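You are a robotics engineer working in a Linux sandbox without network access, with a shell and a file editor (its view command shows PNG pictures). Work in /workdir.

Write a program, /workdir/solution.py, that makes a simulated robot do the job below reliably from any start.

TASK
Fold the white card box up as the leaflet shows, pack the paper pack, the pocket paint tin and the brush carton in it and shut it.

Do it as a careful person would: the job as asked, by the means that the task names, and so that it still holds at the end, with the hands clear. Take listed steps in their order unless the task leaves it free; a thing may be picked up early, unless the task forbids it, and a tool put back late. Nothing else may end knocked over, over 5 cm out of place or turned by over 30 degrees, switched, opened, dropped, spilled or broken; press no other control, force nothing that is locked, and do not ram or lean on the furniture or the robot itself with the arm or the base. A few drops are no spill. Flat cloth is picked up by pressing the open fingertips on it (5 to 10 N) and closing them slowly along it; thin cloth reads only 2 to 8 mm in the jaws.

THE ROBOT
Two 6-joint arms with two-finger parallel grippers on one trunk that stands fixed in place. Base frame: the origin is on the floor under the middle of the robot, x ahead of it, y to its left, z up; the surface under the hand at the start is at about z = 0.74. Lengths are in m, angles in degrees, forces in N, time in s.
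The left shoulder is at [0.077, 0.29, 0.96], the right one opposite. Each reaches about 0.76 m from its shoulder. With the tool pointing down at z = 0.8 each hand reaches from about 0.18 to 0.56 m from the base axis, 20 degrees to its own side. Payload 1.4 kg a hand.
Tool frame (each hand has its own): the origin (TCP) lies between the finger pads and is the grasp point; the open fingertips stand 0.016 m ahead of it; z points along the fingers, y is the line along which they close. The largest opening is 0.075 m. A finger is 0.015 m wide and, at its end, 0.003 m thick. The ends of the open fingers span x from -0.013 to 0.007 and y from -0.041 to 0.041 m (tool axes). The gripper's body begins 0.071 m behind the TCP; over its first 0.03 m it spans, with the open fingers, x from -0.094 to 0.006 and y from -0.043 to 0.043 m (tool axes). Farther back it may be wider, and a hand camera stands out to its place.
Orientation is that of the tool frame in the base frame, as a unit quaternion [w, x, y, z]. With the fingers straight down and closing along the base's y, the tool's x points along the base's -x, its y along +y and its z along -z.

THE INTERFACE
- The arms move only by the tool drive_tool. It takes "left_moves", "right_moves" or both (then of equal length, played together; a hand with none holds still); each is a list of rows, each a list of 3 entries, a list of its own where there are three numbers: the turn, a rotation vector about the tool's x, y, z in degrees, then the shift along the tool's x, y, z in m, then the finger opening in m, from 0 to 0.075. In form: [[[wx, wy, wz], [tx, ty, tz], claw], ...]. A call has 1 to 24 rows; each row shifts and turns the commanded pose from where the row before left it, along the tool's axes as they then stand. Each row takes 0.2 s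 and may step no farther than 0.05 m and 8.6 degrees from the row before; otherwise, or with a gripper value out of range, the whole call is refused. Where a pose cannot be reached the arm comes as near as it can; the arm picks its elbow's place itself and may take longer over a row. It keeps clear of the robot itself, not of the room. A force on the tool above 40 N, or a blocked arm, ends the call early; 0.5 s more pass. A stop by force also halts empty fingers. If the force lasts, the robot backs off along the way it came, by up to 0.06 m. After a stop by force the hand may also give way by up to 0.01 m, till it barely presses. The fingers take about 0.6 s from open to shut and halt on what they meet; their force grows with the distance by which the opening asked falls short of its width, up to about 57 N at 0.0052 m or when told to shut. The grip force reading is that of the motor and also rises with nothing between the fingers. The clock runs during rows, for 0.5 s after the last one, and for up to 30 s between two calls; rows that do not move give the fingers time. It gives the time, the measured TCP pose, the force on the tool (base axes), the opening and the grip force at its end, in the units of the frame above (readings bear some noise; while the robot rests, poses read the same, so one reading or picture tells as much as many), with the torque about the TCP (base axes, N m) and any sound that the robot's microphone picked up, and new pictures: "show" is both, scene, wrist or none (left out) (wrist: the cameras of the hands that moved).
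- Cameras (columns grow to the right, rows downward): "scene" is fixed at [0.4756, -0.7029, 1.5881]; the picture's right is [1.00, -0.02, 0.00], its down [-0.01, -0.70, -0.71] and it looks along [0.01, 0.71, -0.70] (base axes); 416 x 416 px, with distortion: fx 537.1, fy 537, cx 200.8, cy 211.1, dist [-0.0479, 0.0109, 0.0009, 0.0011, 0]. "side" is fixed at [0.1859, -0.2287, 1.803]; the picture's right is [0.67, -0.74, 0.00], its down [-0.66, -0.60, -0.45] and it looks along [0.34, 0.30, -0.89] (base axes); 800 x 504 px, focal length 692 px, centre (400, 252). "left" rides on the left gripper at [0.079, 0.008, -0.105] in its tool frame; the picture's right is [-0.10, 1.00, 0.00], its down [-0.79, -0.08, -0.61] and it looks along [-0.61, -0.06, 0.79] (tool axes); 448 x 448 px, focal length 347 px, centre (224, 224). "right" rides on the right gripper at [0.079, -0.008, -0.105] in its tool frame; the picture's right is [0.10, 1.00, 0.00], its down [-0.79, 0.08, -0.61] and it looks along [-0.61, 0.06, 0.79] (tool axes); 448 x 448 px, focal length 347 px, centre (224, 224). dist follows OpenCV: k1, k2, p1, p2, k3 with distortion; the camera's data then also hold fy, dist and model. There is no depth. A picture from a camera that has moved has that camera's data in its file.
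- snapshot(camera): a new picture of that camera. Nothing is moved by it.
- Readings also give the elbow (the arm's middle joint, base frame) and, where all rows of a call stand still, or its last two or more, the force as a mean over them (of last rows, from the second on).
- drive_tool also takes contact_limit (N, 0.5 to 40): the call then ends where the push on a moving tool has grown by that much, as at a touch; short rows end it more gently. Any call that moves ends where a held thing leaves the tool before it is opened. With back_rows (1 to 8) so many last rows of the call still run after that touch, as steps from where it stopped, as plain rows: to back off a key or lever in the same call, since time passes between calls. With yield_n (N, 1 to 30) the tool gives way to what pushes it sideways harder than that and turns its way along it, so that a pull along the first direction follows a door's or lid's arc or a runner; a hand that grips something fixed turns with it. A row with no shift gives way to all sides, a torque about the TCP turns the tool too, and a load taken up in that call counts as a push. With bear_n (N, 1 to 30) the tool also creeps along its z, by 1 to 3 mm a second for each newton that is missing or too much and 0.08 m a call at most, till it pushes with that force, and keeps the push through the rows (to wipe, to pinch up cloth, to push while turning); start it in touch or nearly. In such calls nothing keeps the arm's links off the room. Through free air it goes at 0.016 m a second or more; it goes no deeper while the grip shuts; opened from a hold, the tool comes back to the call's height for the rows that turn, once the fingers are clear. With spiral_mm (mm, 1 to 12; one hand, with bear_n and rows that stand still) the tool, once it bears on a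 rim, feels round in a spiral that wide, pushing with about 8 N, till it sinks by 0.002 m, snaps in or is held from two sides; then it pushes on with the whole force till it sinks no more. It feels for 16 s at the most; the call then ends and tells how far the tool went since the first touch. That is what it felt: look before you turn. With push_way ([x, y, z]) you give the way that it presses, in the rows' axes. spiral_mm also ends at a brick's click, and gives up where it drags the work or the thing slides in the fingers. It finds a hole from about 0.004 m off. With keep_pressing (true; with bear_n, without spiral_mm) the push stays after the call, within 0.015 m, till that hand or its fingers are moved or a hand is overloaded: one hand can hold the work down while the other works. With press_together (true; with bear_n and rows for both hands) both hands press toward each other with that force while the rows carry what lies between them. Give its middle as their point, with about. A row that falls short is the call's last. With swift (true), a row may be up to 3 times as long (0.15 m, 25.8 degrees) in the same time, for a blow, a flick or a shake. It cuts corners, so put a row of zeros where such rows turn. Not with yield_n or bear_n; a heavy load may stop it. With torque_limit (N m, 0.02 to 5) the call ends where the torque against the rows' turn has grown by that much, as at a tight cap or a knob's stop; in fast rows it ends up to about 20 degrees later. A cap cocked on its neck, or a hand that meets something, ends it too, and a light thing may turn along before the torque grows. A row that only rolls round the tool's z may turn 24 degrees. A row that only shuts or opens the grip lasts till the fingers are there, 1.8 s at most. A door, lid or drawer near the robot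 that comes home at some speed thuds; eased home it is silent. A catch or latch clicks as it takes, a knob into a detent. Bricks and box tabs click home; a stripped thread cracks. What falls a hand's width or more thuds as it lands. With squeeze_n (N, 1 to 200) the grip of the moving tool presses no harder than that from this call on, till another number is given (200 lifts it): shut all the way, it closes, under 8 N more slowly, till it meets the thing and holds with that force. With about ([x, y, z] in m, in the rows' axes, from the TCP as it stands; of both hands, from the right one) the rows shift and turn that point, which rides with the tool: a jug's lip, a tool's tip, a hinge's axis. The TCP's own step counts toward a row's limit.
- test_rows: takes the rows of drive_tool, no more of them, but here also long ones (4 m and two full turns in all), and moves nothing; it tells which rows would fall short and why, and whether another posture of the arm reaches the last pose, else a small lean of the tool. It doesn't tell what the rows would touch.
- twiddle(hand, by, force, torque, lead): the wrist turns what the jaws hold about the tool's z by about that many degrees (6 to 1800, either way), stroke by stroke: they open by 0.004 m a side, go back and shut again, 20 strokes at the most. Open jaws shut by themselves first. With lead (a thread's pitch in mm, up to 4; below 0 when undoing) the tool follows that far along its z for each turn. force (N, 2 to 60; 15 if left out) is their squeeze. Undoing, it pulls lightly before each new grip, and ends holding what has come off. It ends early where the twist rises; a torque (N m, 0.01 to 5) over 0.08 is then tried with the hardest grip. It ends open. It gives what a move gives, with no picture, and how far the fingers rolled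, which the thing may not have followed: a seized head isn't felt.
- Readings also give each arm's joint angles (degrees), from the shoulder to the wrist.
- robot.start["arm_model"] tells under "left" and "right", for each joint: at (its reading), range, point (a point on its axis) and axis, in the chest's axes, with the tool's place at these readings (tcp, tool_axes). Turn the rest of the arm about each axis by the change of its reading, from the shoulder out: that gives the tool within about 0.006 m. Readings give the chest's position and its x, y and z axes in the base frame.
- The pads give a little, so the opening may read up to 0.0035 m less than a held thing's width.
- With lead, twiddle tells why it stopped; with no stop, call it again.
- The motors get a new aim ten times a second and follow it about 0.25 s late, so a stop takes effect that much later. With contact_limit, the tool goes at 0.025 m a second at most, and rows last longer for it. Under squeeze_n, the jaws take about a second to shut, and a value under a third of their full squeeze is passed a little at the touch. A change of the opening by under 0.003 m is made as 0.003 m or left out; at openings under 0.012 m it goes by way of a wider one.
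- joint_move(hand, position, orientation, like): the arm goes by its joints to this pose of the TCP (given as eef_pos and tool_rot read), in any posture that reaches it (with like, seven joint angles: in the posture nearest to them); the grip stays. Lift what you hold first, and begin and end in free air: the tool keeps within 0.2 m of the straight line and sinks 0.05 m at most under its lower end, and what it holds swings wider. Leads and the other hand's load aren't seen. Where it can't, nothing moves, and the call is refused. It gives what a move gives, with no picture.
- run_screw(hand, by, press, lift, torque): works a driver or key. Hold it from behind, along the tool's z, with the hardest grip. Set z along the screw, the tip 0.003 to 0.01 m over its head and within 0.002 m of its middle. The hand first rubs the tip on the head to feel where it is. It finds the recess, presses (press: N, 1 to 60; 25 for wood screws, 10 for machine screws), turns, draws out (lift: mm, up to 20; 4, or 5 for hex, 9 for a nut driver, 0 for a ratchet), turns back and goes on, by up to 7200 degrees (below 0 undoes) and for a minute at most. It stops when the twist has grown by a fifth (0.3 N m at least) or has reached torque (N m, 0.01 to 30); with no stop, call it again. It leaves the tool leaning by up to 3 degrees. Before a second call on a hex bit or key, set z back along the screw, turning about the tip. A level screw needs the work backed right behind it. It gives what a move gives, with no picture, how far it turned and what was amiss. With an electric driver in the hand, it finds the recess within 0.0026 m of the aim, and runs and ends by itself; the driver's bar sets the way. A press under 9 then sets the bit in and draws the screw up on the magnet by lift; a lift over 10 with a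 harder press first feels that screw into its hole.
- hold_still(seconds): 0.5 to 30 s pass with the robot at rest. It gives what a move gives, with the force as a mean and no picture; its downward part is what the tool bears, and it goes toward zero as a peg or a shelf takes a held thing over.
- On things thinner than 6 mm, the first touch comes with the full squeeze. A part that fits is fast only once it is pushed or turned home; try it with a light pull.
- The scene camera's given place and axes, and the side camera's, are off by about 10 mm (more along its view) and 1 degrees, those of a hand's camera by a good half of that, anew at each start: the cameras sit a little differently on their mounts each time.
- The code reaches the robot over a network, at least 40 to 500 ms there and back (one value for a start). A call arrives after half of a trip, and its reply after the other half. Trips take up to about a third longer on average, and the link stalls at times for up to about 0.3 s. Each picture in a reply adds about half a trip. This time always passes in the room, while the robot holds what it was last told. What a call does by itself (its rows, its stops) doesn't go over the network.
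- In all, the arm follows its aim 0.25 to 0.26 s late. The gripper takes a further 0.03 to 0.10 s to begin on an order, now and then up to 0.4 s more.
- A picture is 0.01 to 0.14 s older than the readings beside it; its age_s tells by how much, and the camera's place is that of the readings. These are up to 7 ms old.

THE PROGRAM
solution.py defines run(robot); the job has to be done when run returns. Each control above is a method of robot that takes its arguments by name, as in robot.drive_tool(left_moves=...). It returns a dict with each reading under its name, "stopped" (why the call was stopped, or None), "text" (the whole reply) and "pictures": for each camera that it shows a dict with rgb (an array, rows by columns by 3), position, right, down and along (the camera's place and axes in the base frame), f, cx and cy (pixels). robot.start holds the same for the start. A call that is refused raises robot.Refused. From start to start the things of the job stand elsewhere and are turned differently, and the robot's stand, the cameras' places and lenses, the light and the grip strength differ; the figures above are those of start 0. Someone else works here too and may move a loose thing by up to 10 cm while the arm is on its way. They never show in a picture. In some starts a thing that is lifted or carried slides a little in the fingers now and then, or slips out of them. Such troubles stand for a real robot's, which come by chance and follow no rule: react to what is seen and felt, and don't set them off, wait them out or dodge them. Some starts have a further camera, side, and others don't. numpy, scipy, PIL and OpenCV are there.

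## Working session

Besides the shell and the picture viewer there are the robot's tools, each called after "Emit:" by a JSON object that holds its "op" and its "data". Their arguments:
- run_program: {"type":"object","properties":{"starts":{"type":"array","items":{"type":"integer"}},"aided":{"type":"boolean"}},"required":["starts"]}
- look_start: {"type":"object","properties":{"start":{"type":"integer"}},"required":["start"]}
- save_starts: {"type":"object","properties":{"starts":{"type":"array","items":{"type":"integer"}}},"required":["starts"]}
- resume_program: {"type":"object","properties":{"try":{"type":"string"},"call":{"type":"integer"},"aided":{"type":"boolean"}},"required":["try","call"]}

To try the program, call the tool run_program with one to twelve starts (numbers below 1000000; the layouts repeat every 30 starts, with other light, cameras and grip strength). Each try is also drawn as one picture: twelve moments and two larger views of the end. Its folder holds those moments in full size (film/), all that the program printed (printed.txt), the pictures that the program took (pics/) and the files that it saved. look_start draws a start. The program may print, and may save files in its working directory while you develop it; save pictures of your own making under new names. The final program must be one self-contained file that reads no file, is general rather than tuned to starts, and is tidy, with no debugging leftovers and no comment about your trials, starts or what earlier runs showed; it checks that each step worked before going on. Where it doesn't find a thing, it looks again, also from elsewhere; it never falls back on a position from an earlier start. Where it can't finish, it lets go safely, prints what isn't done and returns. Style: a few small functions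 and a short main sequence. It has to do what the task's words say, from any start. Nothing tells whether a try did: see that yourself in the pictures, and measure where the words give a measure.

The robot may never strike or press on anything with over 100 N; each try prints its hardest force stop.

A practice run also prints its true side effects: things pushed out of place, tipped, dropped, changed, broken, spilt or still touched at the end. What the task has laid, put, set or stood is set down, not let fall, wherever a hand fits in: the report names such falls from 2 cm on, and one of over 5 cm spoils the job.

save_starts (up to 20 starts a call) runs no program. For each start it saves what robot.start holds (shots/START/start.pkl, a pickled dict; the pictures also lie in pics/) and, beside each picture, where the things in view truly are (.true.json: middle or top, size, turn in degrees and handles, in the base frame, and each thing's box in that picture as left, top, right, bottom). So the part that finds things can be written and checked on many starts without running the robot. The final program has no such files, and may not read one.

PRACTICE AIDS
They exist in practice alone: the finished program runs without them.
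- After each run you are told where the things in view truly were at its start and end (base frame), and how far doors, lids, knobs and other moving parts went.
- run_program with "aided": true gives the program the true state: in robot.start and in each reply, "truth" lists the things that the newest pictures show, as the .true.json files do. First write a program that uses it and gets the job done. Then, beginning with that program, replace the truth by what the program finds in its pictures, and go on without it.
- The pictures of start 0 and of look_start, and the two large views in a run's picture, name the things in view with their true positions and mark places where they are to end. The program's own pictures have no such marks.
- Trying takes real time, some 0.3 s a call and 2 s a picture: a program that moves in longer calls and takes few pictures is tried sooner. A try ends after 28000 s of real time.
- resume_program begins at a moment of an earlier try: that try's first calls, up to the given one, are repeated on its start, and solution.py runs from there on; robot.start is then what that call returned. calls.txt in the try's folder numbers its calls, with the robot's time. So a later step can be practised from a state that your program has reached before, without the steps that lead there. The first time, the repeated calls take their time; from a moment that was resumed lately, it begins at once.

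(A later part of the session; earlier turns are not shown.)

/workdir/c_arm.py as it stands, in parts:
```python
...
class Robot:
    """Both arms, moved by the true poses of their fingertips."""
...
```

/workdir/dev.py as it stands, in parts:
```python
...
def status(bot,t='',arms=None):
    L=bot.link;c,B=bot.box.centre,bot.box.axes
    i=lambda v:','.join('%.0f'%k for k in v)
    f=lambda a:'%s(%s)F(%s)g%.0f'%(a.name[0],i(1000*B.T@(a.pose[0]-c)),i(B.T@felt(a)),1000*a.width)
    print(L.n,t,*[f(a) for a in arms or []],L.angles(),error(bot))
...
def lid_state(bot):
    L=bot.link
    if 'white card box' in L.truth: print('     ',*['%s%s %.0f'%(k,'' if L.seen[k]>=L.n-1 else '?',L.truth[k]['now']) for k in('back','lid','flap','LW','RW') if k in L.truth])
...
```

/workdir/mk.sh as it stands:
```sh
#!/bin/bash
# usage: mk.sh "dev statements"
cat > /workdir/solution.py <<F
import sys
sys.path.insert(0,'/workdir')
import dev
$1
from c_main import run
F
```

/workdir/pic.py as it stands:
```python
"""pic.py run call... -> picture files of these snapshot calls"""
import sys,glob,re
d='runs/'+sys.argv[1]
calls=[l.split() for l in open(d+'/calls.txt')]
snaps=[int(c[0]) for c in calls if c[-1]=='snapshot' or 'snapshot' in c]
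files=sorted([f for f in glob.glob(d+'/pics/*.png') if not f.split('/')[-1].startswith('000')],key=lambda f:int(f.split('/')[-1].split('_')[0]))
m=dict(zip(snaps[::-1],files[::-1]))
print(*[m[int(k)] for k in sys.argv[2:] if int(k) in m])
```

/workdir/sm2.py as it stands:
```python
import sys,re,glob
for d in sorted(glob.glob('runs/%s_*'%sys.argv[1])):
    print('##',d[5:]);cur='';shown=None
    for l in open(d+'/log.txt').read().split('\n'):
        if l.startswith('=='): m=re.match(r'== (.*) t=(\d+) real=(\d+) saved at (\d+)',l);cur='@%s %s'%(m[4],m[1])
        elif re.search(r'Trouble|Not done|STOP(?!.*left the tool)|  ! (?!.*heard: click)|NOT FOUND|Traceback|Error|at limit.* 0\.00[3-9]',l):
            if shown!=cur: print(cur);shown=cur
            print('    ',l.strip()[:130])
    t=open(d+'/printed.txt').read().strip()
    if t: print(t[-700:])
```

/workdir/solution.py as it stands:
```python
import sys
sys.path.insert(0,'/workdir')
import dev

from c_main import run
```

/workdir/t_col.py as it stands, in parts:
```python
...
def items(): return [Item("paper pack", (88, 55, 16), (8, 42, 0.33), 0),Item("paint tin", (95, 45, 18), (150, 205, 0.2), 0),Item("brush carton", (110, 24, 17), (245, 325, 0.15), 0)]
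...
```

```bash
cd /workdir && sed -n '/shut the box/,$p' runs/136_start288/log.txt | cut -c1-220 | head -150; python3 sm2.py 136
```

```text
== shut the box t=1067 real=1233 saved at 554
559 see at 401 193 -2 [0.5 0.9] 
561 clamp r(-58,-74,23)F(-0,-0,-8)g9  
562 carried r(-52,-115,23)F(1,-1,-8)g9  
565 see at 403 152 -0  
566 pinched l(79,232,19)F(0,-0,-3)g2  
567 lifted l(85,164,124)F(-4,-5,4)g2  
574 corner l(10,44,162)F(-1,1,0)g43  
580 notch l(9,54,49)F(-0,1,3)g60 r(9,-120,116)F(-3,-4,3)g0  
saved at 580
   lid 159.5 0.18774748
Trouble: the flap is not to be seen
592 see back 2/nan lid 30/nan at 404 144 0  
596 see at 404 144 0 [0.5 0.8] 
598 clamp r(-58,-73,23)F(-1,-0,-7)g9  
599 carried r(-56,-75,23)F(1,-1,-9)g9  
601 see at 404 144 0  
606 corner l(10,44,163)F(-1,1,-0)g43  
612 notch l(11,54,49)F(-1,2,3)g60 r(11,-120,118)F(-2,-3,1)g0  
saved at 612
   lid 158.5 0.16455078
Trouble: the flap is not to be seen
624 see back 15/nan lid 18/nan at 396 133 -3  
627 see at 408 133 -3 [0.5 0.8] 
629 clamp r(-59,-74,24)F(-0,0,-9)g9  
630 carried r(-59,-74,24)F(-0,0,-8)g9  
632 see at 408 133 -3  
637 corner l(10,43,163)F(-1,1,1)g43  
643 notch l(9,54,48)F(-0,2,3)g60 r(10,-122,118)F(-1,-1,0)g0  
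saved at 643
   lid 163.0 0.4931612
646 push l(9,54,46)F(-1,2,3)g60 r(4,-81,65)F(2,3,-2)g0  
647 push l(8,53,46)F(-1,1,3)g60 r(3,-71,66)F(2,4,-3)g0  
648 push l(6,50,47)F(-1,1,3)g60 r(3,-55,81)F(0,1,-2)g0  
649 push l(6,50,47)F(-1,1,3)g60 r(6,-50,83)F(1,4,-2)g0  
650 down l(-14,55,23)F(-1,1,3)g57 r(6,-50,80)F(-1,-0,1)g0  
652 pressed l(-23,71,15)F(-1,1,-2)g57 r(10,-121,97)F(-2,-4,3)g0  
   showing 0.61538464
   scores -41.0 [-188. -191. -160. -200. -205.]
   scores 268.0 [-46.  -3.  18.  25.  24.]
660 see back 30/nan lid 11/nan at 406 126 -2  
Trouble: the lid does not stay shut
Not done: shut the box, press the front edge home
## 136_start274
## 136_start281
## 136_start282
## 136_start283
## 136_start284
@113 fold the left side
     STOP 130 stopped in row 6 (left hand): the force on the tool passed its limit at 40 N (the readings are from after the
## 136_start285
## 136_start286
## 136_start287
## 136_start288
@554 shut the box
     Trouble: the flap is not to be seen
     Trouble: the flap is not to be seen
     Trouble: the lid does not stay shut
     Not done: shut the box, press the front edge home
## 136_start289
## 136_start290
@283 roll in the front wall
     Trouble: the inner wall did not roll in
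     STOP 330 stopped in row 4 (right hand): the force on the tool passed its limit at 40 N (the readings are from after the
## 136_start291
```

```bash
cd /workdir && cat c_lid.py c_main.py
```

```text
from c_item import *

# ---------------------------------------------------------------- the lid


def lid_point(angle, along, inward=0.0):
    """Place (y, z) of a point along the lid and inward of it, when the lid has swung up by an angle."""
    back = min(0.87 * angle, 90)
    return [76.5, 1.4] + 50 * sideways(back) + along * sideways(angle) + inward * sideways(angle + 90)


def lid_pose(box, angle, along, lean, opening, ahead=0, down=0, finger=1):
    """The rear fingertip (or the front one, -1) on the outside of the lid, pushing ahead and down."""
    middle = lid_point(angle, along, -2) + finger * opening / 2 * sideways(180 - lean)
    return (box.at(20, *middle), about(box.axes[:, 0], -lean) @ box.axes @ tool(0, 15, 0), opening / 1000,
            wrench(box.axes @ [0, -ahead, -down]))


def corner_pose(box, angle, flap, *push):
    """One fingertip on the lid and the other on its flap, which they fold to an angle."""
    span = 28 * sideways(angle) + 24 * sideways(angle + flap) + 2 * sideways(angle + 90) - 1.4 * sideways(angle + flap + 90)
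    return lid_pose(box, angle, 115, wrap(180 - azimuth(span)), np.linalg.norm(span), *push)


def notch_pose(box, angle, gap=0, ahead=0, down=3):
    """One fingertip behind the back wall, pushing ahead, and the other pressing down on the lid."""
    rear, front = np.array([78 + gap, 40]), lid_point(angle, 52, -2)
    lever = box.axes @ [0, *(front - rear)] / 2000
    return (box.at(20, *(front + rear) / 2), about(box.axes[:, 0], azimuth(rear - front)) @ box.axes @ tool(0, 15, 0),
            2 * np.linalg.norm(lever),
            wrench(-ahead * box.axes[:, 1], -lever) + wrench(box.axes @ [0, *down * sideways(angle + 90)], lever))


def tuck_pose(box, angle, flap, off=0):
    """The shut fingertips on the outside of the flap, pushing it in."""
    inward = sideways(angle + flap + 90)
    y, z = lid_point(angle, 143) + 27 * sideways(angle + flap) - (2 + off) * inward
    return front_pose(box, 10, y, z, 50, 0, *0.1 * (flap - 55) * (off == 0) * inward)


def clamp_pose(box, y, z, lean, opening, down=0):
    """The jaws across the left end of the front wall, where the wrist is out of the lid's way."""
    return box.at(-56, y, z), about(box.axes[:, 0], lean) @ box.axes @ tool(0, 25, 0), opening / 1000, wrench(-down * UP)


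def clamp(bot):
    """Hold the box by its front wall with the right hand."""
    arm = bot.right
    bot.park(bot.left)
    bot.travel(arm, *clamp_pose(bot.box, -73, 80, 0, 75)[:3], 0.08)
    bot.survey(arm)
    bot.follow({arm: [clamp_pose(bot.box, -75, z, 0, 30) for z in (80, 80, 26)]}, step=0.012)
    for push in (8, 4, 0) if arm.pose[0][2] < TABLE + 0.038 else ():
        if bot.follow({arm: [clamp_pose(bot.box, -73, 26, 0, 0, down) for down in (0, 0, 0, push)]}):
            break
        bot.anchor(arm)
    dev.status(bot, 'clamp', [arm])
    if not 0.005 < arm.width < 0.016:
        raise Failed("the front wall was missed")


def unclamp(bot):
    keys = [(-73, 26, 0, 22)] * 3 + [(-77, 65, 15, 22), (-150, 75, 35, 22), (-200, 100, 45, 0)]
    bot.follow({bot.right: [clamp_pose(bot.box, *key) for key in keys]}, step=0.01)
    bot.anchor(bot.right)


def fold_wing(bot, name):
    """Fold a wing of the clamped box, shifting the box if the wing's edge gives the finger no purchase."""
    try:
        fold_panel(bot, bot.left, name, 87, 155)
    except Failed:
        place = bot.world.state[World.PLACE]
        carry(bot, bot.right, place + [np.copysign(14, bot.place[0] - place[0]), 0, 0])
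        fold_panel(bot, bot.left, name, 87, 155)


def fold_lid(bot):
    """Fold the wings square, and the flap only so far that its spring will hold the lid shut."""
    arm = bot.left
    clamp(bot)
    for name in ("left wing", "right wing"):
        fold_wing(bot, name)
    for _ in range(3):
        if find_crease(bot, arm, "flap").angle > 52:
            unclamp(bot)
            return bot.survey(arm)
        bend(bot, arm, *take_panel(bot, arm, "flap"), 108)
        let_go(bot, arm)
    raise Failed("the flap does not stay folded")


def lift_lid(bot):
    """Draw the lid up by a wing, so that it stays clear of the table."""
    arm = bot.left

    def pose(angle, opening, higher=0):
        R = about(bot.box.axes[:, 0], angle - 10) @ bot.box.axes @ tool(-90)
        return bot.box.at(82.1, *lid_point(angle, 105, 20 + higher)), R, opening

    bot.travel(arm, *pose(0, 0.05, 60), 0.08)
    bot.survey(arm)
    bot.follow({arm: [pose(0, 0.04, 60), pose(0, 0.04)] + [pose(0, 0.0)] * 4}, step=0.015)
    dev.status(bot, 'pinched', [arm])
    if arm.width < 0.001:
        raise Failed("the wing was missed")
    bot.follow({arm: [pose(angle, 0.0) for angle in np.linspace(0, 55, 12)] + [()] * 5}, step=0.015)
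    dev.status(bot, 'lifted', [arm])
    bot.follow({arm: [pose(angle, 0.0) for angle in np.linspace(55, 17, 8)] + [pose(17, 0.04)] * 3 + [pose(17, 0.04, 50)]},
               step=0.015)
    bot.world.expect("back", 15, 4)


def raise_lid(bot):
    """Swing the lid up from behind, until the left hand holds the box down by it and the right one can leave."""
    left = bot.left
    clamp(bot)
    carry(bot, bot.right, bot.place - [0, 57, 0])        # the left hand needs room behind the lid
    if bot.box["back"] + bot.box["lid"] < 9:
        lift_lid(bot)
    else:
        bot.survey(bot.right)
    box = bot.box
    bot.travel(left, *lid_pose(box, 8, 200, 18, 75)[:3], 0.125)
    for name in ("back", "lid"):
        bot.world.expect(name, 40, 25)
    keys = [(7, 190, 32, 75), (7, 160, 42, 75), (10, 128, 45, 75), (28, 124, 45, 75), (45, 120, 45, 75), (68, 119, 45, 75, 1),
            (90, 120, 52, 75, 1.5), (103, 120, 57, 75, 1.5), (103, 118, 57, 48, 1.5)]
    bot.follow({left: [lid_pose(box, *key) for key in keys]}, step=0.012)
    bot.follow({left: [corner_pose(box, 102, 56, 1.5, 0), corner_pose(box, 102, 76, 0, 3.5)]}, step=0.008)
    dev.status(bot, 'corner', [left]); dev.lid_state(bot)
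    unclamp(bot)
    if dev.spoil('corner'): raise Failed('spoilt')


def lid_angle(box, picture):
    """How far the lid has swung, from where the bright flap ends against the dark inside."""
    angles = np.arange(137, 164, 0.5)
    edges = [[box.at(x, *lid_point(angle, 143) + 41.4 * sideways(angle + 60)) for x in range(-30, 30, 5)] for angle in angles]
    light = lookup(picture.white[..., None], picture.project(np.array(edges))).mean((1, 2))
    drops = light[:-2] - light[2:]
    dev.say('lid', angles[1 + drops.argmax()], drops.max())
    if drops.max() < 0.3:
        raise Failed("the flap is not to be seen")
    return angles[1 + drops.argmax()]


def tip_lid(bot):
    """Bring the lid over while the right hand keeps the box from sliding, and get the left fingers astride its hinge."""
    box = bot.box
    bot.follow({bot.right: [front_pose(box, 10, y, 30, 50, 0, 0, 0) for y in (-150, -87)]}, step=0.012)
    keys = [(135, 115, 22, 50, 0, 2), (145, 110, 42, 75, 0, 2), (145, 55, 42, 75, 0, 2.5), (142, 125, 32, 75, 0, 2.5, -1),
            (142, 58, 32, 75, 0, 2.5, -1)]
    bot.follow({bot.left: [corner_pose(box, 115, 76, 0, 3), corner_pose(box, 125, 76, 0, 2.5)]
                + [lid_pose(box, *key) for key in keys]}, step=0.008)


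def tuck(bot):
    """Lower the lid with the left hand, which also backs the box, while the right one steers the flap in."""
    (left, right), box = bot.arms, bot.box
    bot.follow({left: [notch_pose(box, 150, 16), notch_pose(box, 150)]}, step=0.008)
    bot.follow({right: [front_pose(box, 10, y, z, 50, 0, 0, 0) for y, z in ((-105, 45), (-120, 120))]}, step=0.015)
    dev.status(bot, 'notch', bot.arms); dev.lid_state(bot); dev.save(bot)
    angle = lid_angle(box, bot.picture("right"))
    if dev.spoil('tuck'): return
    if dev.spoil('flap'): raise Failed('spoilt')
    bot.follow({right: [tuck_pose(box, angle, 60, off) for off in (25, 10)]}, step=0.015)
    for angle, flap in ((angle + 1, 68), (max(angle, 155), 85), (158, 98), (160, 103)):
        backing = notch_pose(box, angle, 0, 0.04 * (flap - 55))[3]
        bot.follow({right: [tuck_pose(box, angle, flap)], left: [(None, None, None, backing)]}, step=0.006, swing=3)
        dev.status(bot, 'push', bot.arms)
    bot.follow({left: [notch_pose(box, angle, 0, 2, down) for angle, down in ((160, 5), (163, 6), (166, 7), (170, 9), (175, 11))],
                right: [tuck_pose(box, 162, 103)]}, step=0.006, swing=2)
    dev.status(bot, 'down', bot.arms); dev.lid_state(bot)
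    bot.follow({right: [front_pose(box, 10, y, z, 50, 0, 0, 0) for y, z in ((-72, 70), (-120, 100))]}, step=0.008, swing=3)
    bot.follow({left: [notch_pose(box, 180, 2, 0, 14)] * 3}, step=0.006, swing=3)
    dev.status(bot, 'pressed', bot.arms)
    bot.follow({left: [notch_pose(box, 180, 8, 0, 0), notch_pose(box, 165, 16, 0, 0)]}, step=0.008)


def check_shut(bot):
    """See from in front of the box that the lid stays down."""
    bot.travel(bot.right, bot.box.at(-45, -125, 150), bot.box.axes @ tool(70, 25, 70), OPEN, 0.15)
    world, pictures = bot.world, [bot.picture(name) for name in ("right", *bot.fixed)]
    _, view, seen = pictures[0].from_above(bot.box.at(-55, -55), bot.box.at(45, 0), TABLE + 0.052, 0.002)
    showing = np.max([item.evidence(view, seen)[..., 0] for item in bot.items], axis=0).mean()
    dev.say('showing', showing)
    choices = [{"back": back, "lid": lid, "flap": 88 if back + lid > 164 else 60} for back in range(30, 91, 4)
               for lid in range(12, 93 if back == 90 else 65, 4) if showing > 0.3 or back + lid > 135]
    for _ in range(2):
        scores = world.match(pictures, choices); dev.say('scores', np.round(scores[:-5].max()), np.round(scores[-5:]))
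        for name, angle in choices[np.argmax(world.match(pictures, choices))].items():
            world.expect(name, angle)
        world.relocate(pictures, ())
    dev.check(bot, pictures, ("back", "lid"), [1]); dev.lid_state(bot)
    dev.roll_state(bot)
    if bot.box["back"] + bot.box["lid"] < 165:
        raise Failed("the lid does not stay shut")


def shut(bot):
    raise_lid(bot)
    tip_lid(bot)
    tuck(bot)
    bot.follow({bot.left: [(bot.box.at(20, 110, 100),), (bot.box.at(20, 160, 120),)]}, step=0.01)
    bot.park(bot.left)
    check_shut(bot)


def press_home(bot):
    """Press the rolled wall, which a grip works upward, down again with the fingers' slanted edge."""
    def pose(z, down=0):
        return bot.box.at(-4, -58, z), bot.box.axes @ tool(-62, 37, 102), 0.0, wrench(-down * UP)

    bot.travel(bot.right, *pose(80)[:3], 0.1)
    bot.follow({bot.right: [pose(60), pose(52, 6), pose(52, 22)] + [()] * 6}, step=0.006, swing=2)
    dev.status(bot, 'home', [bot.right]); dev.roll_state(bot)
    bot.retreat(bot.right, [pose(52), pose(60), pose(90)])
    check_shut(bot)
    bot.park(bot.right)
from c_lid import *

# ---------------------------------------------------------------- the job


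def begin(bot):
    """Find the blank and the gap to the next table, and choose where to work."""
    pictures = bot.overview()
    if not bot.world.find_blank(pictures) and not any(bot.world.find_blank([view]) for view in bot.lookouts(("left", "right"))):
        raise Failed("the blank is not to be seen")
    bot.calibrate(bot.left, bot.box.at(0, 30))
    for picture in pictures:
        picture.calibrate(bot.world.state[World.PARTS[picture.name]])
    near, right = table_corner(pictures)
    bot.place = np.array([np.clip(1000 * near + 82, 408, 422), 197, -1])
    bot.gap = np.linspace([0.2, right - 0.01, TABLE], [0.8, right - 0.01, TABLE], 40)
    dev.say('edge', near, right, bot.place)


def clear_table(bot):
    set_box(bot, [bot.place[0], np.clip(1000 * bot.box.centre[1] + 30, bot.place[1], 290), 0], (20, 40, 6))
    bot.park(bot.left)
    bot.calibrate(bot.right, bot.box.at(0, -130))
    make_room(bot)


def fold_front(bot):
    roll_front(bot)
    seat_front(bot)


def attempt(bot, step, *arguments):
    """Do a step, starting it afresh if it fails; False if it cannot be done."""
    for again in range(3):
        if again and dev.ONCE: break
        try:
            if again and bot.place is not None:
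                bot.survey(None)
            if step not in (begin, clear_table, shut, press_home):
                set_box(bot, bot.place)
            step(bot, *arguments)
            return True
        except (Failed, bot.link.Refused) as trouble:
            print("Trouble:", trouble)
            bot.stand_clear()
    return False


def run(robot):
    robot = dev.Link(robot)
    bot = Job(robot)
    steps = [("find the blank", begin), ("make room for folding", clear_table),
             *[(f"fold the {name}", fold_panel, bot.left, name, 78, 145) for name in ("right side", "left side")],
             *[(f"fold the {name} ear", fold_ear, f"{name} ear", angle)
               for name, angle in (("left back", 92), ("right back", 92), ("right front", 86), ("left front", 86))],
             ("crease the inner wall", fold_inner), ("roll in the front wall", fold_front), ("fold the wings and flap", fold_lid),
             *[(f"pack the {item.name}", pack, item) for item in bot.items], ("shut the box", shut),
             ("press the front edge home", press_home)]
    steps = dev.resume(bot, steps)
    for done, (_, *step) in enumerate(steps):
        dev.stage(bot, _)
        if not attempt(bot, *step):
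            print("Not done:", ", ".join(name for name, *_ in steps[done:]))
            return
    print("The box is folded, packed and shut.")
```

```bash
cd /workdir && sed -n 554,665p runs/136_start288/calls.txt | cut -c1-110 | grep -n -i snap; python3 pic.py 136_start288 581 613 644; ls runs/136_start288/*.png runs/136*288*.png 2>/dev/null; cat mont.py; cat t_trace2.py
```

```text
1:554 1066.8 s snapshot
5:558 1079.4 s snapshot
6:559 1079.7 s snapshot
11:564 1094.2 s snapshot
12:565 1094.5 s snapshot
28:581 1147.9 s snapshot
37:590 1167.4 s snapshot
38:591 1167.7 s snapshot
42:595 1178.3 s snapshot
43:596 1178.6 s snapshot
47:600 1186.8 s snapshot
48:601 1187.1 s snapshot
60:613 1226.3 s snapshot
69:622 1245.4 s snapshot
70:623 1245.7 s snapshot
73:626 1255.3 s snapshot
74:627 1255.6 s snapshot
78:631 1264.0 s snapshot
79:632 1264.3 s snapshot
91:644 1303.0 s snapshot
105:658 1333.5 s snapshot
106:659 1333.7 s snapshot
107:660 1334.0 s snapshot
runs/136_start288/pics/637_right.png runs/136_start288/pics/669_right.png runs/136_start288/pics/701_right.png
runs/136_start288/film.png
import sys,cv2,numpy as np
def mont(files,out,cols,scale=1.0,labels=None):
    ims=[cv2.imread(f) if isinstance(f,str) else f for f in files]
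    ims=[i if i is not None else np.zeros((10,10,3),np.uint8) for i in ims]
    ims=[cv2.resize(i,None,fx=scale,fy=scale,interpolation=cv2.INTER_CUBIC if scale>1 else cv2.INTER_AREA) for i in ims]
    h=max(i.shape[0] for i in ims);w=max(i.shape[1] for i in ims)
    rows=(len(ims)+cols-1)//cols
    M=np.zeros((rows*h,cols*w,3),np.uint8)
    for k,i in enumerate(ims):
        r,c=divmod(k,cols);M[r*h:r*h+i.shape[0],c*w:c*w+i.shape[1]]=i
        if labels: cv2.putText(M,str(labels[k]),(c*w+4,r*h+16),0,0.55,(0,255,255),2)
    cv2.imwrite(out,M)
if __name__=='__main__':
    out,cols,scale=sys.argv[1],int(sys.argv[2]),float(sys.argv[3])
    fs=sys.argv[4:]
    mont(fs,out,cols,scale,[f.split('/')[-1][:-4] for f in fs])
import c_main,c_lid,dev
from c_lid import *
orig=Robot.play
def play(self,tracks,**k):
    if not getattr(self,'tracing',0): return orig(self,tracks,**k)
    n=max(map(len,tracks.values()))
    for i in range(0,n,6):
        ok=orig(self,{a:t[i:i+6] or t[-1:] for a,t in tracks.items()},**k)
        dev.status(self,'..',list(tracks))
        if not ok: return ok
    return True
def shot(self,tracks,**k):
    ok=orig(self,tracks,**k)
    if getattr(self,'tracing',0): self.link.snapshot(camera='scene');self.link.snapshot(camera='side');dev.status(self,'..',list(tracks))
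    return ok
Robot.play=shot
u=c_lid.unclamp
def unclamp(bot): bot.tracing=1;u(bot)
c_lid.unclamp=unclamp
```

```bash
cd /workdir && python3 mont.py /tmp/a.png 3 1.2 runs/136_start288/pics/637_right.png runs/136_start288/pics/669_right.png runs/136_start288/pics/701_right.png; grep -n "white" c_see.py | head -20
```

```text
21:        self.white = logs.mean(2) - 1.5 * np.maximum(0, cv2.blur(logs[..., 1] - logs[..., 0], (2, 2)))
22:        self.hidden = np.zeros(self.white.shape, bool)
32:        (rows, columns), share = np.indices(self.white.shape), self.arm.width / OPEN
75:        seen = np.all((pixels > 3) & (pixels < np.array(self.white.shape[::-1]) - 4), axis=1)
92:        smooth = cv2.GaussianBlur(self.white, (0, 0), blur)
109:            values = values + map_coordinates(self.white, [spots[..., 1], spots[..., 0]], order=1, mode="nearest") / 3
304:            view = cv2.remap(picture.white, picture.project(grid).astype(np.float32), None, cv2.INTER_LINEAR)
```

View /tmp/a.png

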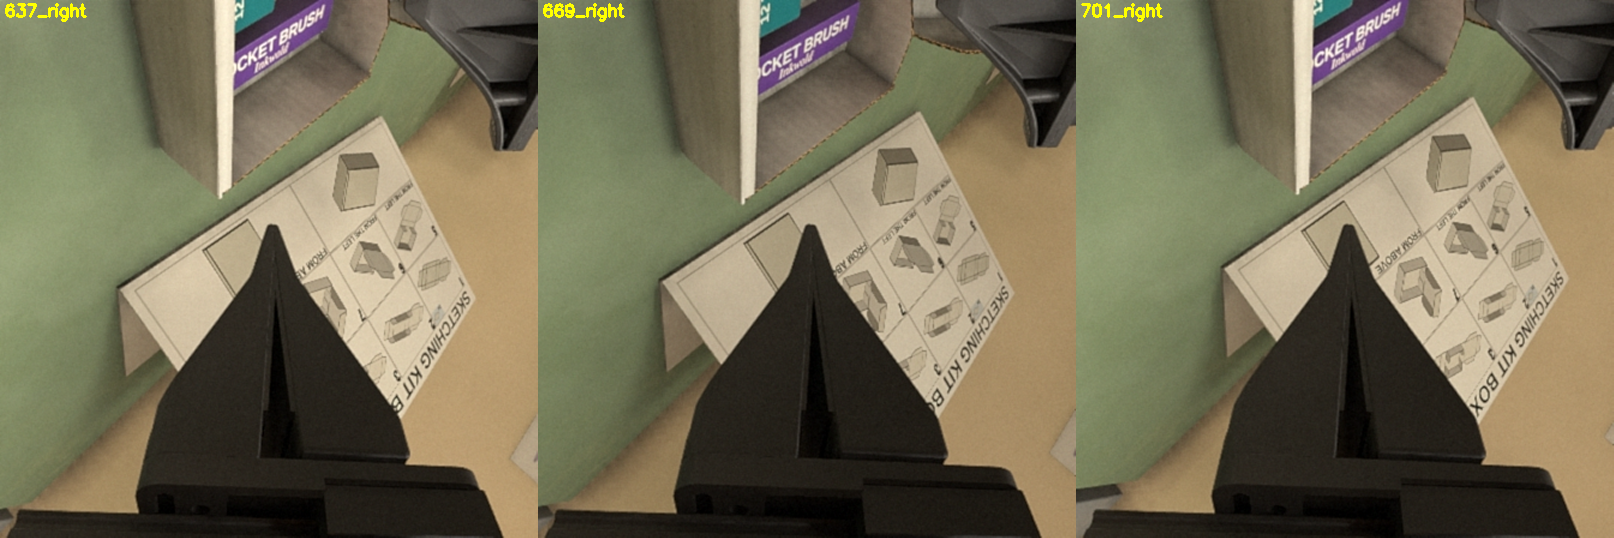

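```bash
cd /workdir && cat > t_trace3.py <<'E'
import c_main,c_lid,dev
from c_lid import *
orig=Robot.play
def shot(self,tracks,**k):
    if not getattr(self,'tracing',0): return orig(self,tracks,**k)
    n=max(map(len,tracks.values()))
    for i in range(0,n,8):
        ok=orig(self,{a:t[i:i+8] or t[-1:] for a,t in tracks.items()},**k)
        self.link.snapshot(camera='side');dev.status(self,'..',list(tracks));dev.lid_state(self)
        if not ok: return ok
    return True
Robot.play=shot
u=c_lid.lift_lid
def lift(bot): bot.tracing=1;u(bot)
c_lid.lift_lid=lift
def unclamp(bot): raise SystemExit
c_lid.unclamp=unclamp
E
cat dev.py; sed -n '/def play/,/^    def /p' c_arm.py
```

```text
"""Development hooks; every line that mentions dev is stripped from the final program."""
import pickle, os, sys, time, numpy as np, cv2
np.set_printoptions(precision=3,suppress=True,linewidth=200)
SHORT={'left side':'L','right side':'R','left back ear':'LB','right back ear':'RB','left front ear':'LF','right front ear':'RF','back wall':'back','front wall':'front','wall top':'top','inner wall':'inner','lid':'lid','lid flap':'flap','left lid wing':'LW','right lid wing':'RW','pocket paint tin':'paint tin'}
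KEY={'left side':'L','right side':'R','left back ear':'LB','right back ear':'RB','left front ear':'LF','right front ear':'RF','left wing':'LW','right wing':'RW'}
RESUME=None;ONCE=False;UNTIL=None;NOSIDE=False;note='';T0=time.time()
START=int(os.getcwd().split('start')[-1]) if 'start' in os.getcwd() else -1
class Link:
    def __init__(s,robot,n=0):
        s.r=robot;s.start=robot.start;s.Refused=robot.Refused;s.n=n;s.truth={};s.seen={};s.note(robot.start)
        if NOSIDE: s.start['pictures'].pop('side',None)
        if START>=0: sys.stdout=open('log.txt','w',buffering=1)
    def note(s,r):
        for t in r.get('truth') or []:
            k=t['name'].replace('white card box ','');k=SHORT.get(k,k);s.truth[k]=t;s.seen[k]=s.n
    def __getattr__(s,name):
        def call(**kw):
            s.n+=1;r=getattr(s.r,name)(**kw);s.note(r)
            if r['stopped']: print('  STOP',s.n,r['stopped'][:110])
            for l in r['text'].split('\n'):
                if any(w in l for w in('short','sound','heard','click','thud','out of reach')): print('  !',s.n,l[:200])
            return r
        return call
    def angles(s):
        old=s.__dict__.setdefault('old',{});new={k:t['now'] for k,t in s.truth.items() if 'now' in t and abs(t['now']-old.get(k,0))>2.5};old.update(new)
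        return ' '.join('%s=%.0f'%x for x in new.items())
def say(*a): print('  ',*a)
def draw(w,p):
    px,n,free,_,_=w.linearise(p,w.state);im=p.rgb[...,::-1].copy()
    for u,k,f in zip(px,n,free):
        cv2.line(im,tuple(np.rint(u*16).astype(int)),tuple(np.rint((u+2*k)*16).astype(int)),(0,0,255) if f else (255,0,0),1,cv2.LINE_AA,4)
    return im
def save(bot):
    w=bot.world
    pickle.dump(([a.__dict__ for a in bot.arms],{k:v for k,v in bot.__dict__.items() if k not in('link','left','right','arms','reply','world','items')},[i.__dict__ for i in bot.items],bot.link.truth,w.state,w.cover),open(f'state_{bot.link.n}.pkl','wb'));print('saved at',bot.link.n)
def restore(bot,run,n):
    A,extra,I,truth,x,P=pickle.load(open(f'/workdir/runs/{run}/state_{n}.pkl','rb'))
    for a,d in zip(bot.arms,A): a.__dict__.update({'adrift':True,**d})
    for a,d in zip(bot.items,I): a.centre,a.yaw=d['centre'],d['yaw']
    NOSIDE and extra.pop('fixed');bot.__dict__.update(extra);bot.world.cover=P;bot.world.publish(x)
    bot.link.n=n;bot.link.seen={**{k:0 for k in truth},**{k:n for k in bot.link.truth}};bot.link.truth={**truth,**bot.link.truth};bot.link.angles()
def resume(bot,steps):
    names=[s[0] for s in steps]
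    if UNTIL: steps=steps[:[UNTIL in n for n in names].index(True)+1]+[('stop',lambda bot:None)]
    if RESUME:
        restore(bot,*RESUME);steps=steps[names.index(bot.stage):]
    return steps
def stage(bot,name):
    bot.stage=name;print('==',name,'t=%.0f real=%.0f'%(bot.reply.get('time',0),time.time()-T0),end=' ');save(bot)
def felt(a):
    G=a.give(a.q)[:,:3];e=getattr(a,'sent',a.q)-a.q;W=1/np.array([0.35,1.25,0.8,0.55,0.7,0.6])
    return np.linalg.lstsq(G*W[:,None],e*W,rcond=None)[0]
def error(bot):
    c=bot.box.centre;x=bot.link.truth.get('white card box')
    return '' if not x else '| %.0f %.0f %.0f t%s'%(1000*(x['centre'][0]-c[0]),1000*(x['centre'][1]-c[1]),(x['yaw']-bot.box.yaw+180)%360-180,x['tilt'])
def status(bot,t='',arms=None):
    L=bot.link;c,B=bot.box.centre,bot.box.axes
    i=lambda v:','.join('%.0f'%k for k in v)
    f=lambda a:'%s(%s)F(%s)g%.0f'%(a.name[0],i(1000*B.T@(a.pose[0]-c)),i(B.T@felt(a)),1000*a.width)
    print(L.n,t,*[f(a) for a in arms or []],L.angles(),error(bot))
def true_angle(bot,n): return bot.link.truth.get(KEY.get(n,n),{}).get('now',np.nan)
def leaned(bot,a,c):
    z=a.pose[1][:,2];return np.degrees(np.arctan2(z@c.out,-z[2]))
def prised(bot,arm,crease):
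    print('  prise',note,'lean %.0f g%.0f/%.0f gf%.0f'%(leaned(bot,arm,crease),1000*arm.width,1000*arm.opening,arm.grip),[true_angle(bot,n) for n in crease.creases],'guess %.0f'%bot.box[crease.name])
def check(bot,pictures,names,shares):
    from c_box import NAMES
    w=bot.world
    print(bot.link.n,'see',*['%s %.0f/%.0f'%(KEY.get(n,n),bot.box[n],true_angle(bot,n)) for n in names],'at %.0f %.0f %.0f'%tuple(w.state[w.PLACE]),np.round(shares,1) if min(shares)<0.6 else '',error(bot))
    for p in pictures: cv2.imwrite('see_%03d_%s.jpg'%(bot.link.n,p.name),draw(w,p))
    pickle.dump((pictures,w.state,w.cover,names,[true_angle(bot,n) for n in NAMES]),open('see_%03d.pkl'%bot.link.n,'wb'))
def item(bot,it,found):
    t=bot.link.truth.get(it.name)
    print(bot.link.n,it.name,'found' if found else 'NOT FOUND','%.0f %.0f %.0f score %.2f'%(*1000*it.centre[:2],it.yaw,it.score),'' if not t else '| %.0f %.0f %.0f z%.0f t%s'%(*1000*(t['centre']-it.centre)[:2],(t['yaw']-it.yaw+90)%180-90,1000*t['centre'][2]-740,t['tilt']))
def lid_state(bot):
    L=bot.link
    if 'white card box' in L.truth: print('     ',*['%s%s %.0f'%(k,'' if L.seen[k]>=L.n-1 else '?',L.truth[k]['now']) for k in('back','lid','flap','LW','RW') if k in L.truth])
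def roll_state(bot):
    L=bot.link
    if 'white card box' in L.truth: print('     ',*['%s%s %.1f'%(k,'' if L.seen[k]>=L.n else '?',L.truth[k]['now']) for k in('front','top','inner') if k in L.truth])
JOINTS=[]
def joints(bot):
    with open('joints.pkl','ab') as f: pickle.dump((bot.link.n,[(a.aim,getattr(a,'sent',a.aim),a.q,a.heading,a.push,a.width,a.grip,bot.reply[a.name+'_ft_force']) for a in bot.arms]),f)
SPOIL=[]
def spoil(n):
    if n in SPOIL: SPOIL.remove(n);print('SPOILT',n);return True
def shot(bot):
    for n in ('right','side'): bot.link.snapshot(camera=n)
    def play(self, tracks, holding=False, **options):
        """Send the tracks; False if the robot stopped or held an arm back. Card may slip out unless holding."""
        first, count = 0, max(map(len, tracks.values()))
        while first < count:
            last = min(first + 24, count)
            rows = {arm.name + "_moves": [arm.row(*track[min(k, len(track) - 1)]) for k in range(first, last)]
                    for arm, track in tracks.items()}
            self.take(self.link.drive_tool(**rows, **options))
            stop, first = self.reply["stopped"] or "", last
            if not stop and "out of reach" not in self.reply["text"]:
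                continue
            for arm in self.arms if stop else tracks:
                arm.adrift = True
                if stop:
                    arm.command, arm.heading = arm.forward(arm.q)[:2], np.zeros(6)
            pressing = {arm: [(arm.aim, arm.opening, arm.push)] * 3 for arm in self.arms
                        if arm not in tracks and arm.push.any()}
            if "left the tool" in stop and not holding:
                done = last - len(next(iter(rows.values()))) + int(re.search(r"row (\d+)", stop)[1])
                rest = {arm: [track[min(done, len(track)) - 1]] * 2 + track[done:] for arm, track in tracks.items()}
                return self.play({**rest, **pressing}, **options)
            for arm in tracks:
                arm.aim, arm.push = arm.q, FREE
            if stop and pressing:
                self.play(pressing)
            return False
        return True

    def follow(self, paths, step=0.03, swing=6.0, **options):
```

View /workdir/runs/136_start288/film.png

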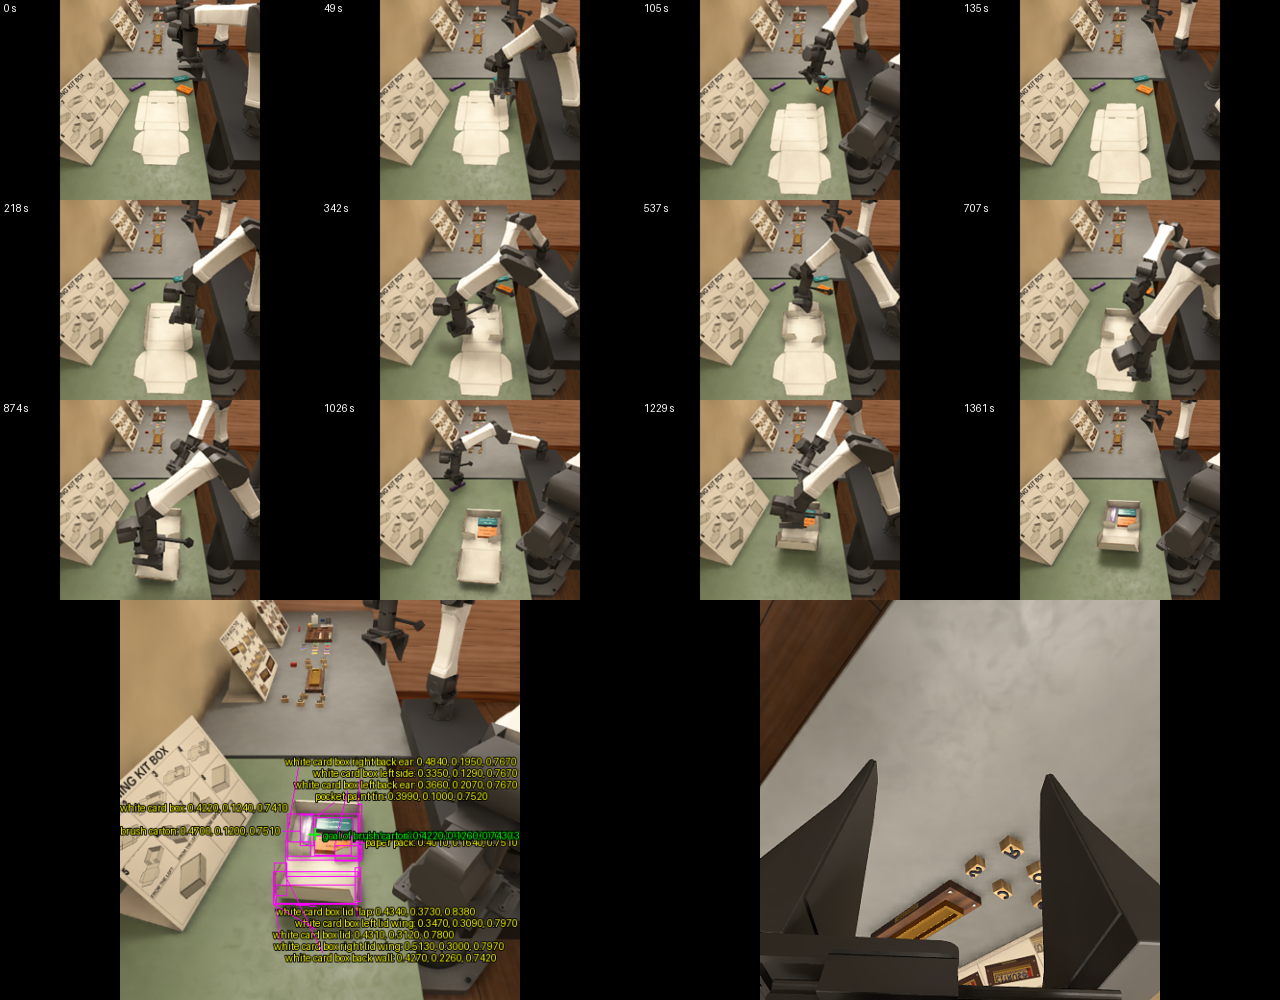

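```bash
cd /workdir && ./mk.sh "dev.RESUME=('136_start288',554);dev.ONCE=True;import t_trace3" && cat solution.py; grep -n "ear" runs/136_start288/log.txt | head -30; sed -n '/== fold the left back/,/== fold the right front/p' runs/136_start288/log.txt
```

```text
import sys
sys.path.insert(0,'/workdir')
import dev
dev.RESUME=('136_start288',554);dev.ONCE=True;import t_trace3
from c_main import run
42:== fold the left back ear t=272 real=257 saved at 147
44:156 ear l(-87,118,24)F(-0,-0,-4)g2  
47:== fold the right back ear t=317 real=306 saved at 166
49:175 ear l(87,117,24)F(-0,1,-2)g2  
53:== fold the right front ear t=372 real=367 saved at 188
59:208 ear l(87,-109,25)F(-0,-1,-3)g2  
63:== fold the left front ear t=444 real=446 saved at 221
65:230 ear l(-88,-114,24)F(-1,-0,-1)g2  
100:  ! 328 heard: click, click
== fold the left back ear t=272 real=257 saved at 147
154 see at 405 202 0  
156 ear l(-87,118,24)F(-0,-0,-4)g2  
159 turned l(-72,32,26)F(-0,0,2)g2 r(35,-110,-0)F(-0,-0,-19)g0  
166 see LB 91/nan at 405 202 0  
== fold the right back ear t=317 real=306 saved at 166
173 see at 406 205 0  
175 ear l(87,117,24)F(-0,1,-2)g2  
177 turned l(54,46,25)F(0,1,2)g2 r(-37,-111,-0)F(-0,-1,-19)g0  
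182 squeezed l(79,48,18)F(0,-1,-1)g15 r(-38,-110,-0)F(-0,-1,-19)g0  
188 see RB 89/nan at 401 207 3  
== fold the right front ear t=372 real=367 saved at 188
```

Emit:
{"op": "resume_program", "data": {"try": "136_start288", "call": 554, "aided": true}}

```text
start 288: the program ran to its end; ended at 1140 s after 52 calls; force stops 0; side effects: kit box front is still touched; kit box inner is still touched; picture: runs/137_start288/film.png
truly, at the start (base frame, m): white card box middle [0.425, 0.081, 0.741], turned 0.0 degrees; paper pack middle [0.293, -0.107, 0.748], turned 147.0 degrees; white card box inside top [0.425, 0.083, 0.743], turned 0.0 degrees; pocket paint tin middle [0.311, -0.222, 0.749], turned -162.0 degrees; brush carton middle [0.585, -0.137, 0.748], turned -134.0 degrees; white card box left side middle [0.313, 0.081, 0.741], turned to 0.0 degrees (shut 90.0, open 0.0); white card box left back ear middle [0.313, 0.182, 0.741], turned to 0.0 degrees (shut 90.0, open 0.0); white card box left front ear middle [0.313, -0.021, 0.741], turned to -0.0 degrees (shut 90.0, open 0.0); white card box inner wall middle [0.425, -0.077, 0.741], turned to -0.0 degrees (shut 90.0, open 0.0); white card box back wall middle [0.424, 0.183, 0.741], turned to -0.0 degrees (shut 90.0, open 0.0); white card box wall top middle [0.425, -0.049, 0.741], turned to -0.0 degrees (shut 90.0, open 0.0); white card box front wall middle [0.425, -0.02, 0.741], turned to -0.0 degrees (shut 90.0, open 0.0); white card box left lid wing middle [0.323, 0.283, 0.741], turned to 0.0 degrees (shut 90.0, open 0.0); white card box lid middle [0.424, 0.28, 0.741], turned to 0.0 degrees (shut 90.0, open 0.0); white card box right side middle [0.536, 0.082, 0.741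], turned to 0.0 degrees (shut 90.0, open 0.0); white card box right back ear middle [0.536, 0.183, 0.741], turned to 0.0 degrees (shut 90.0, open 0.0)
truly, at the end (base frame, m): white card box middle [0.422, 0.146, 0.743], turned -1.0 degrees; paper pack middle [0.399, 0.184, 0.754], turned 179.0 degrees; white card box inside top [0.422, 0.148, 0.745], turned -1.0 degrees; pocket paint tin middle [0.399, 0.119, 0.753], turned 179.0 degrees; brush carton middle [0.469, 0.143, 0.753], turned 89.0 degrees; white card box left front ear middle [0.363, 0.073, 0.767], turned to 89.6 degrees (shut 90.0, open 0.0); white card box inner wall middle [0.421, 0.076, 0.768], turned to 96.5 degrees (shut 90.0, open 0.0); white card box front wall middle [0.421, 0.069, 0.767], turned to 89.5 degrees (shut 90.0, open 0.0); white card box wall top middle [0.421, 0.072, 0.792], turned to 84.0 degrees (shut 90.0, open 0.0); white card box left side middle [0.335, 0.147, 0.768], turned to 88.9 degrees (shut 90.0, open 0.0); white card box right front ear middle [0.478, 0.072, 0.767], turned to 89.6 degrees (shut 90.0, open 0.0); white card box right back ear middle [0.482, 0.219, 0.77], turned to 88.5 degrees (shut 90.0, open 0.0); white card box left back ear middle [0.364, 0.226, 0.771], turned to 77.9 degrees (shut 90.0, open 0.0); white card box right lid wing middle [0.507, 0.315, 0.812], turned to 88.6 degrees (shut 90.0, open 0.0); white card box right side middle [0.509, 0.144, 0.768], turned to 89.1 degrees (shut 90.0, open 0.0); white card box lid middle [0.425, 0.327, 0.795], turned to 38.1 degrees (shut 90.0, open 0.0)
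truly, parts that move: white card box left side turns from 90 (shut) to 0 (open) degrees: 0 at the start, 0 to 136.8 on the way, 88.9 at the end; white card box left back ear turns from 90 (shut) to 0 (open) degrees: 0 at the start, -4.6 to 160.8 on the way, 77.9 at the end; white card box left front ear turns from 90 (shut) to 0 (open) degrees: -0 at the start, -4.6 to 154 on the way, 89.6 at the end; white card box inner wall turns from 90 (shut) to 0 (open) degrees: -0 at the start, -0 to 122.5 on the way, 96.5 at the end; white card box back wall turns from 90 (shut) to 0 (open) degrees: -0 at the start, -1.7 to 16.7 on the way, 6.4 at the end; white card box wall top turns from 90 (shut) to 0 (open) degrees: -0 at the start, -0.1 to 88 on the way, 84 at the end; white card box front wall turns from 90 (shut) to 0 (open) degrees: -0 at the start, -1 to 91 on the way, 89.5 at the end; white card box left lid wing turns from 90 (shut) to 0 (open) degrees: 0 at the start, 0 to 151.5 on the way, 85.1 at the end
```

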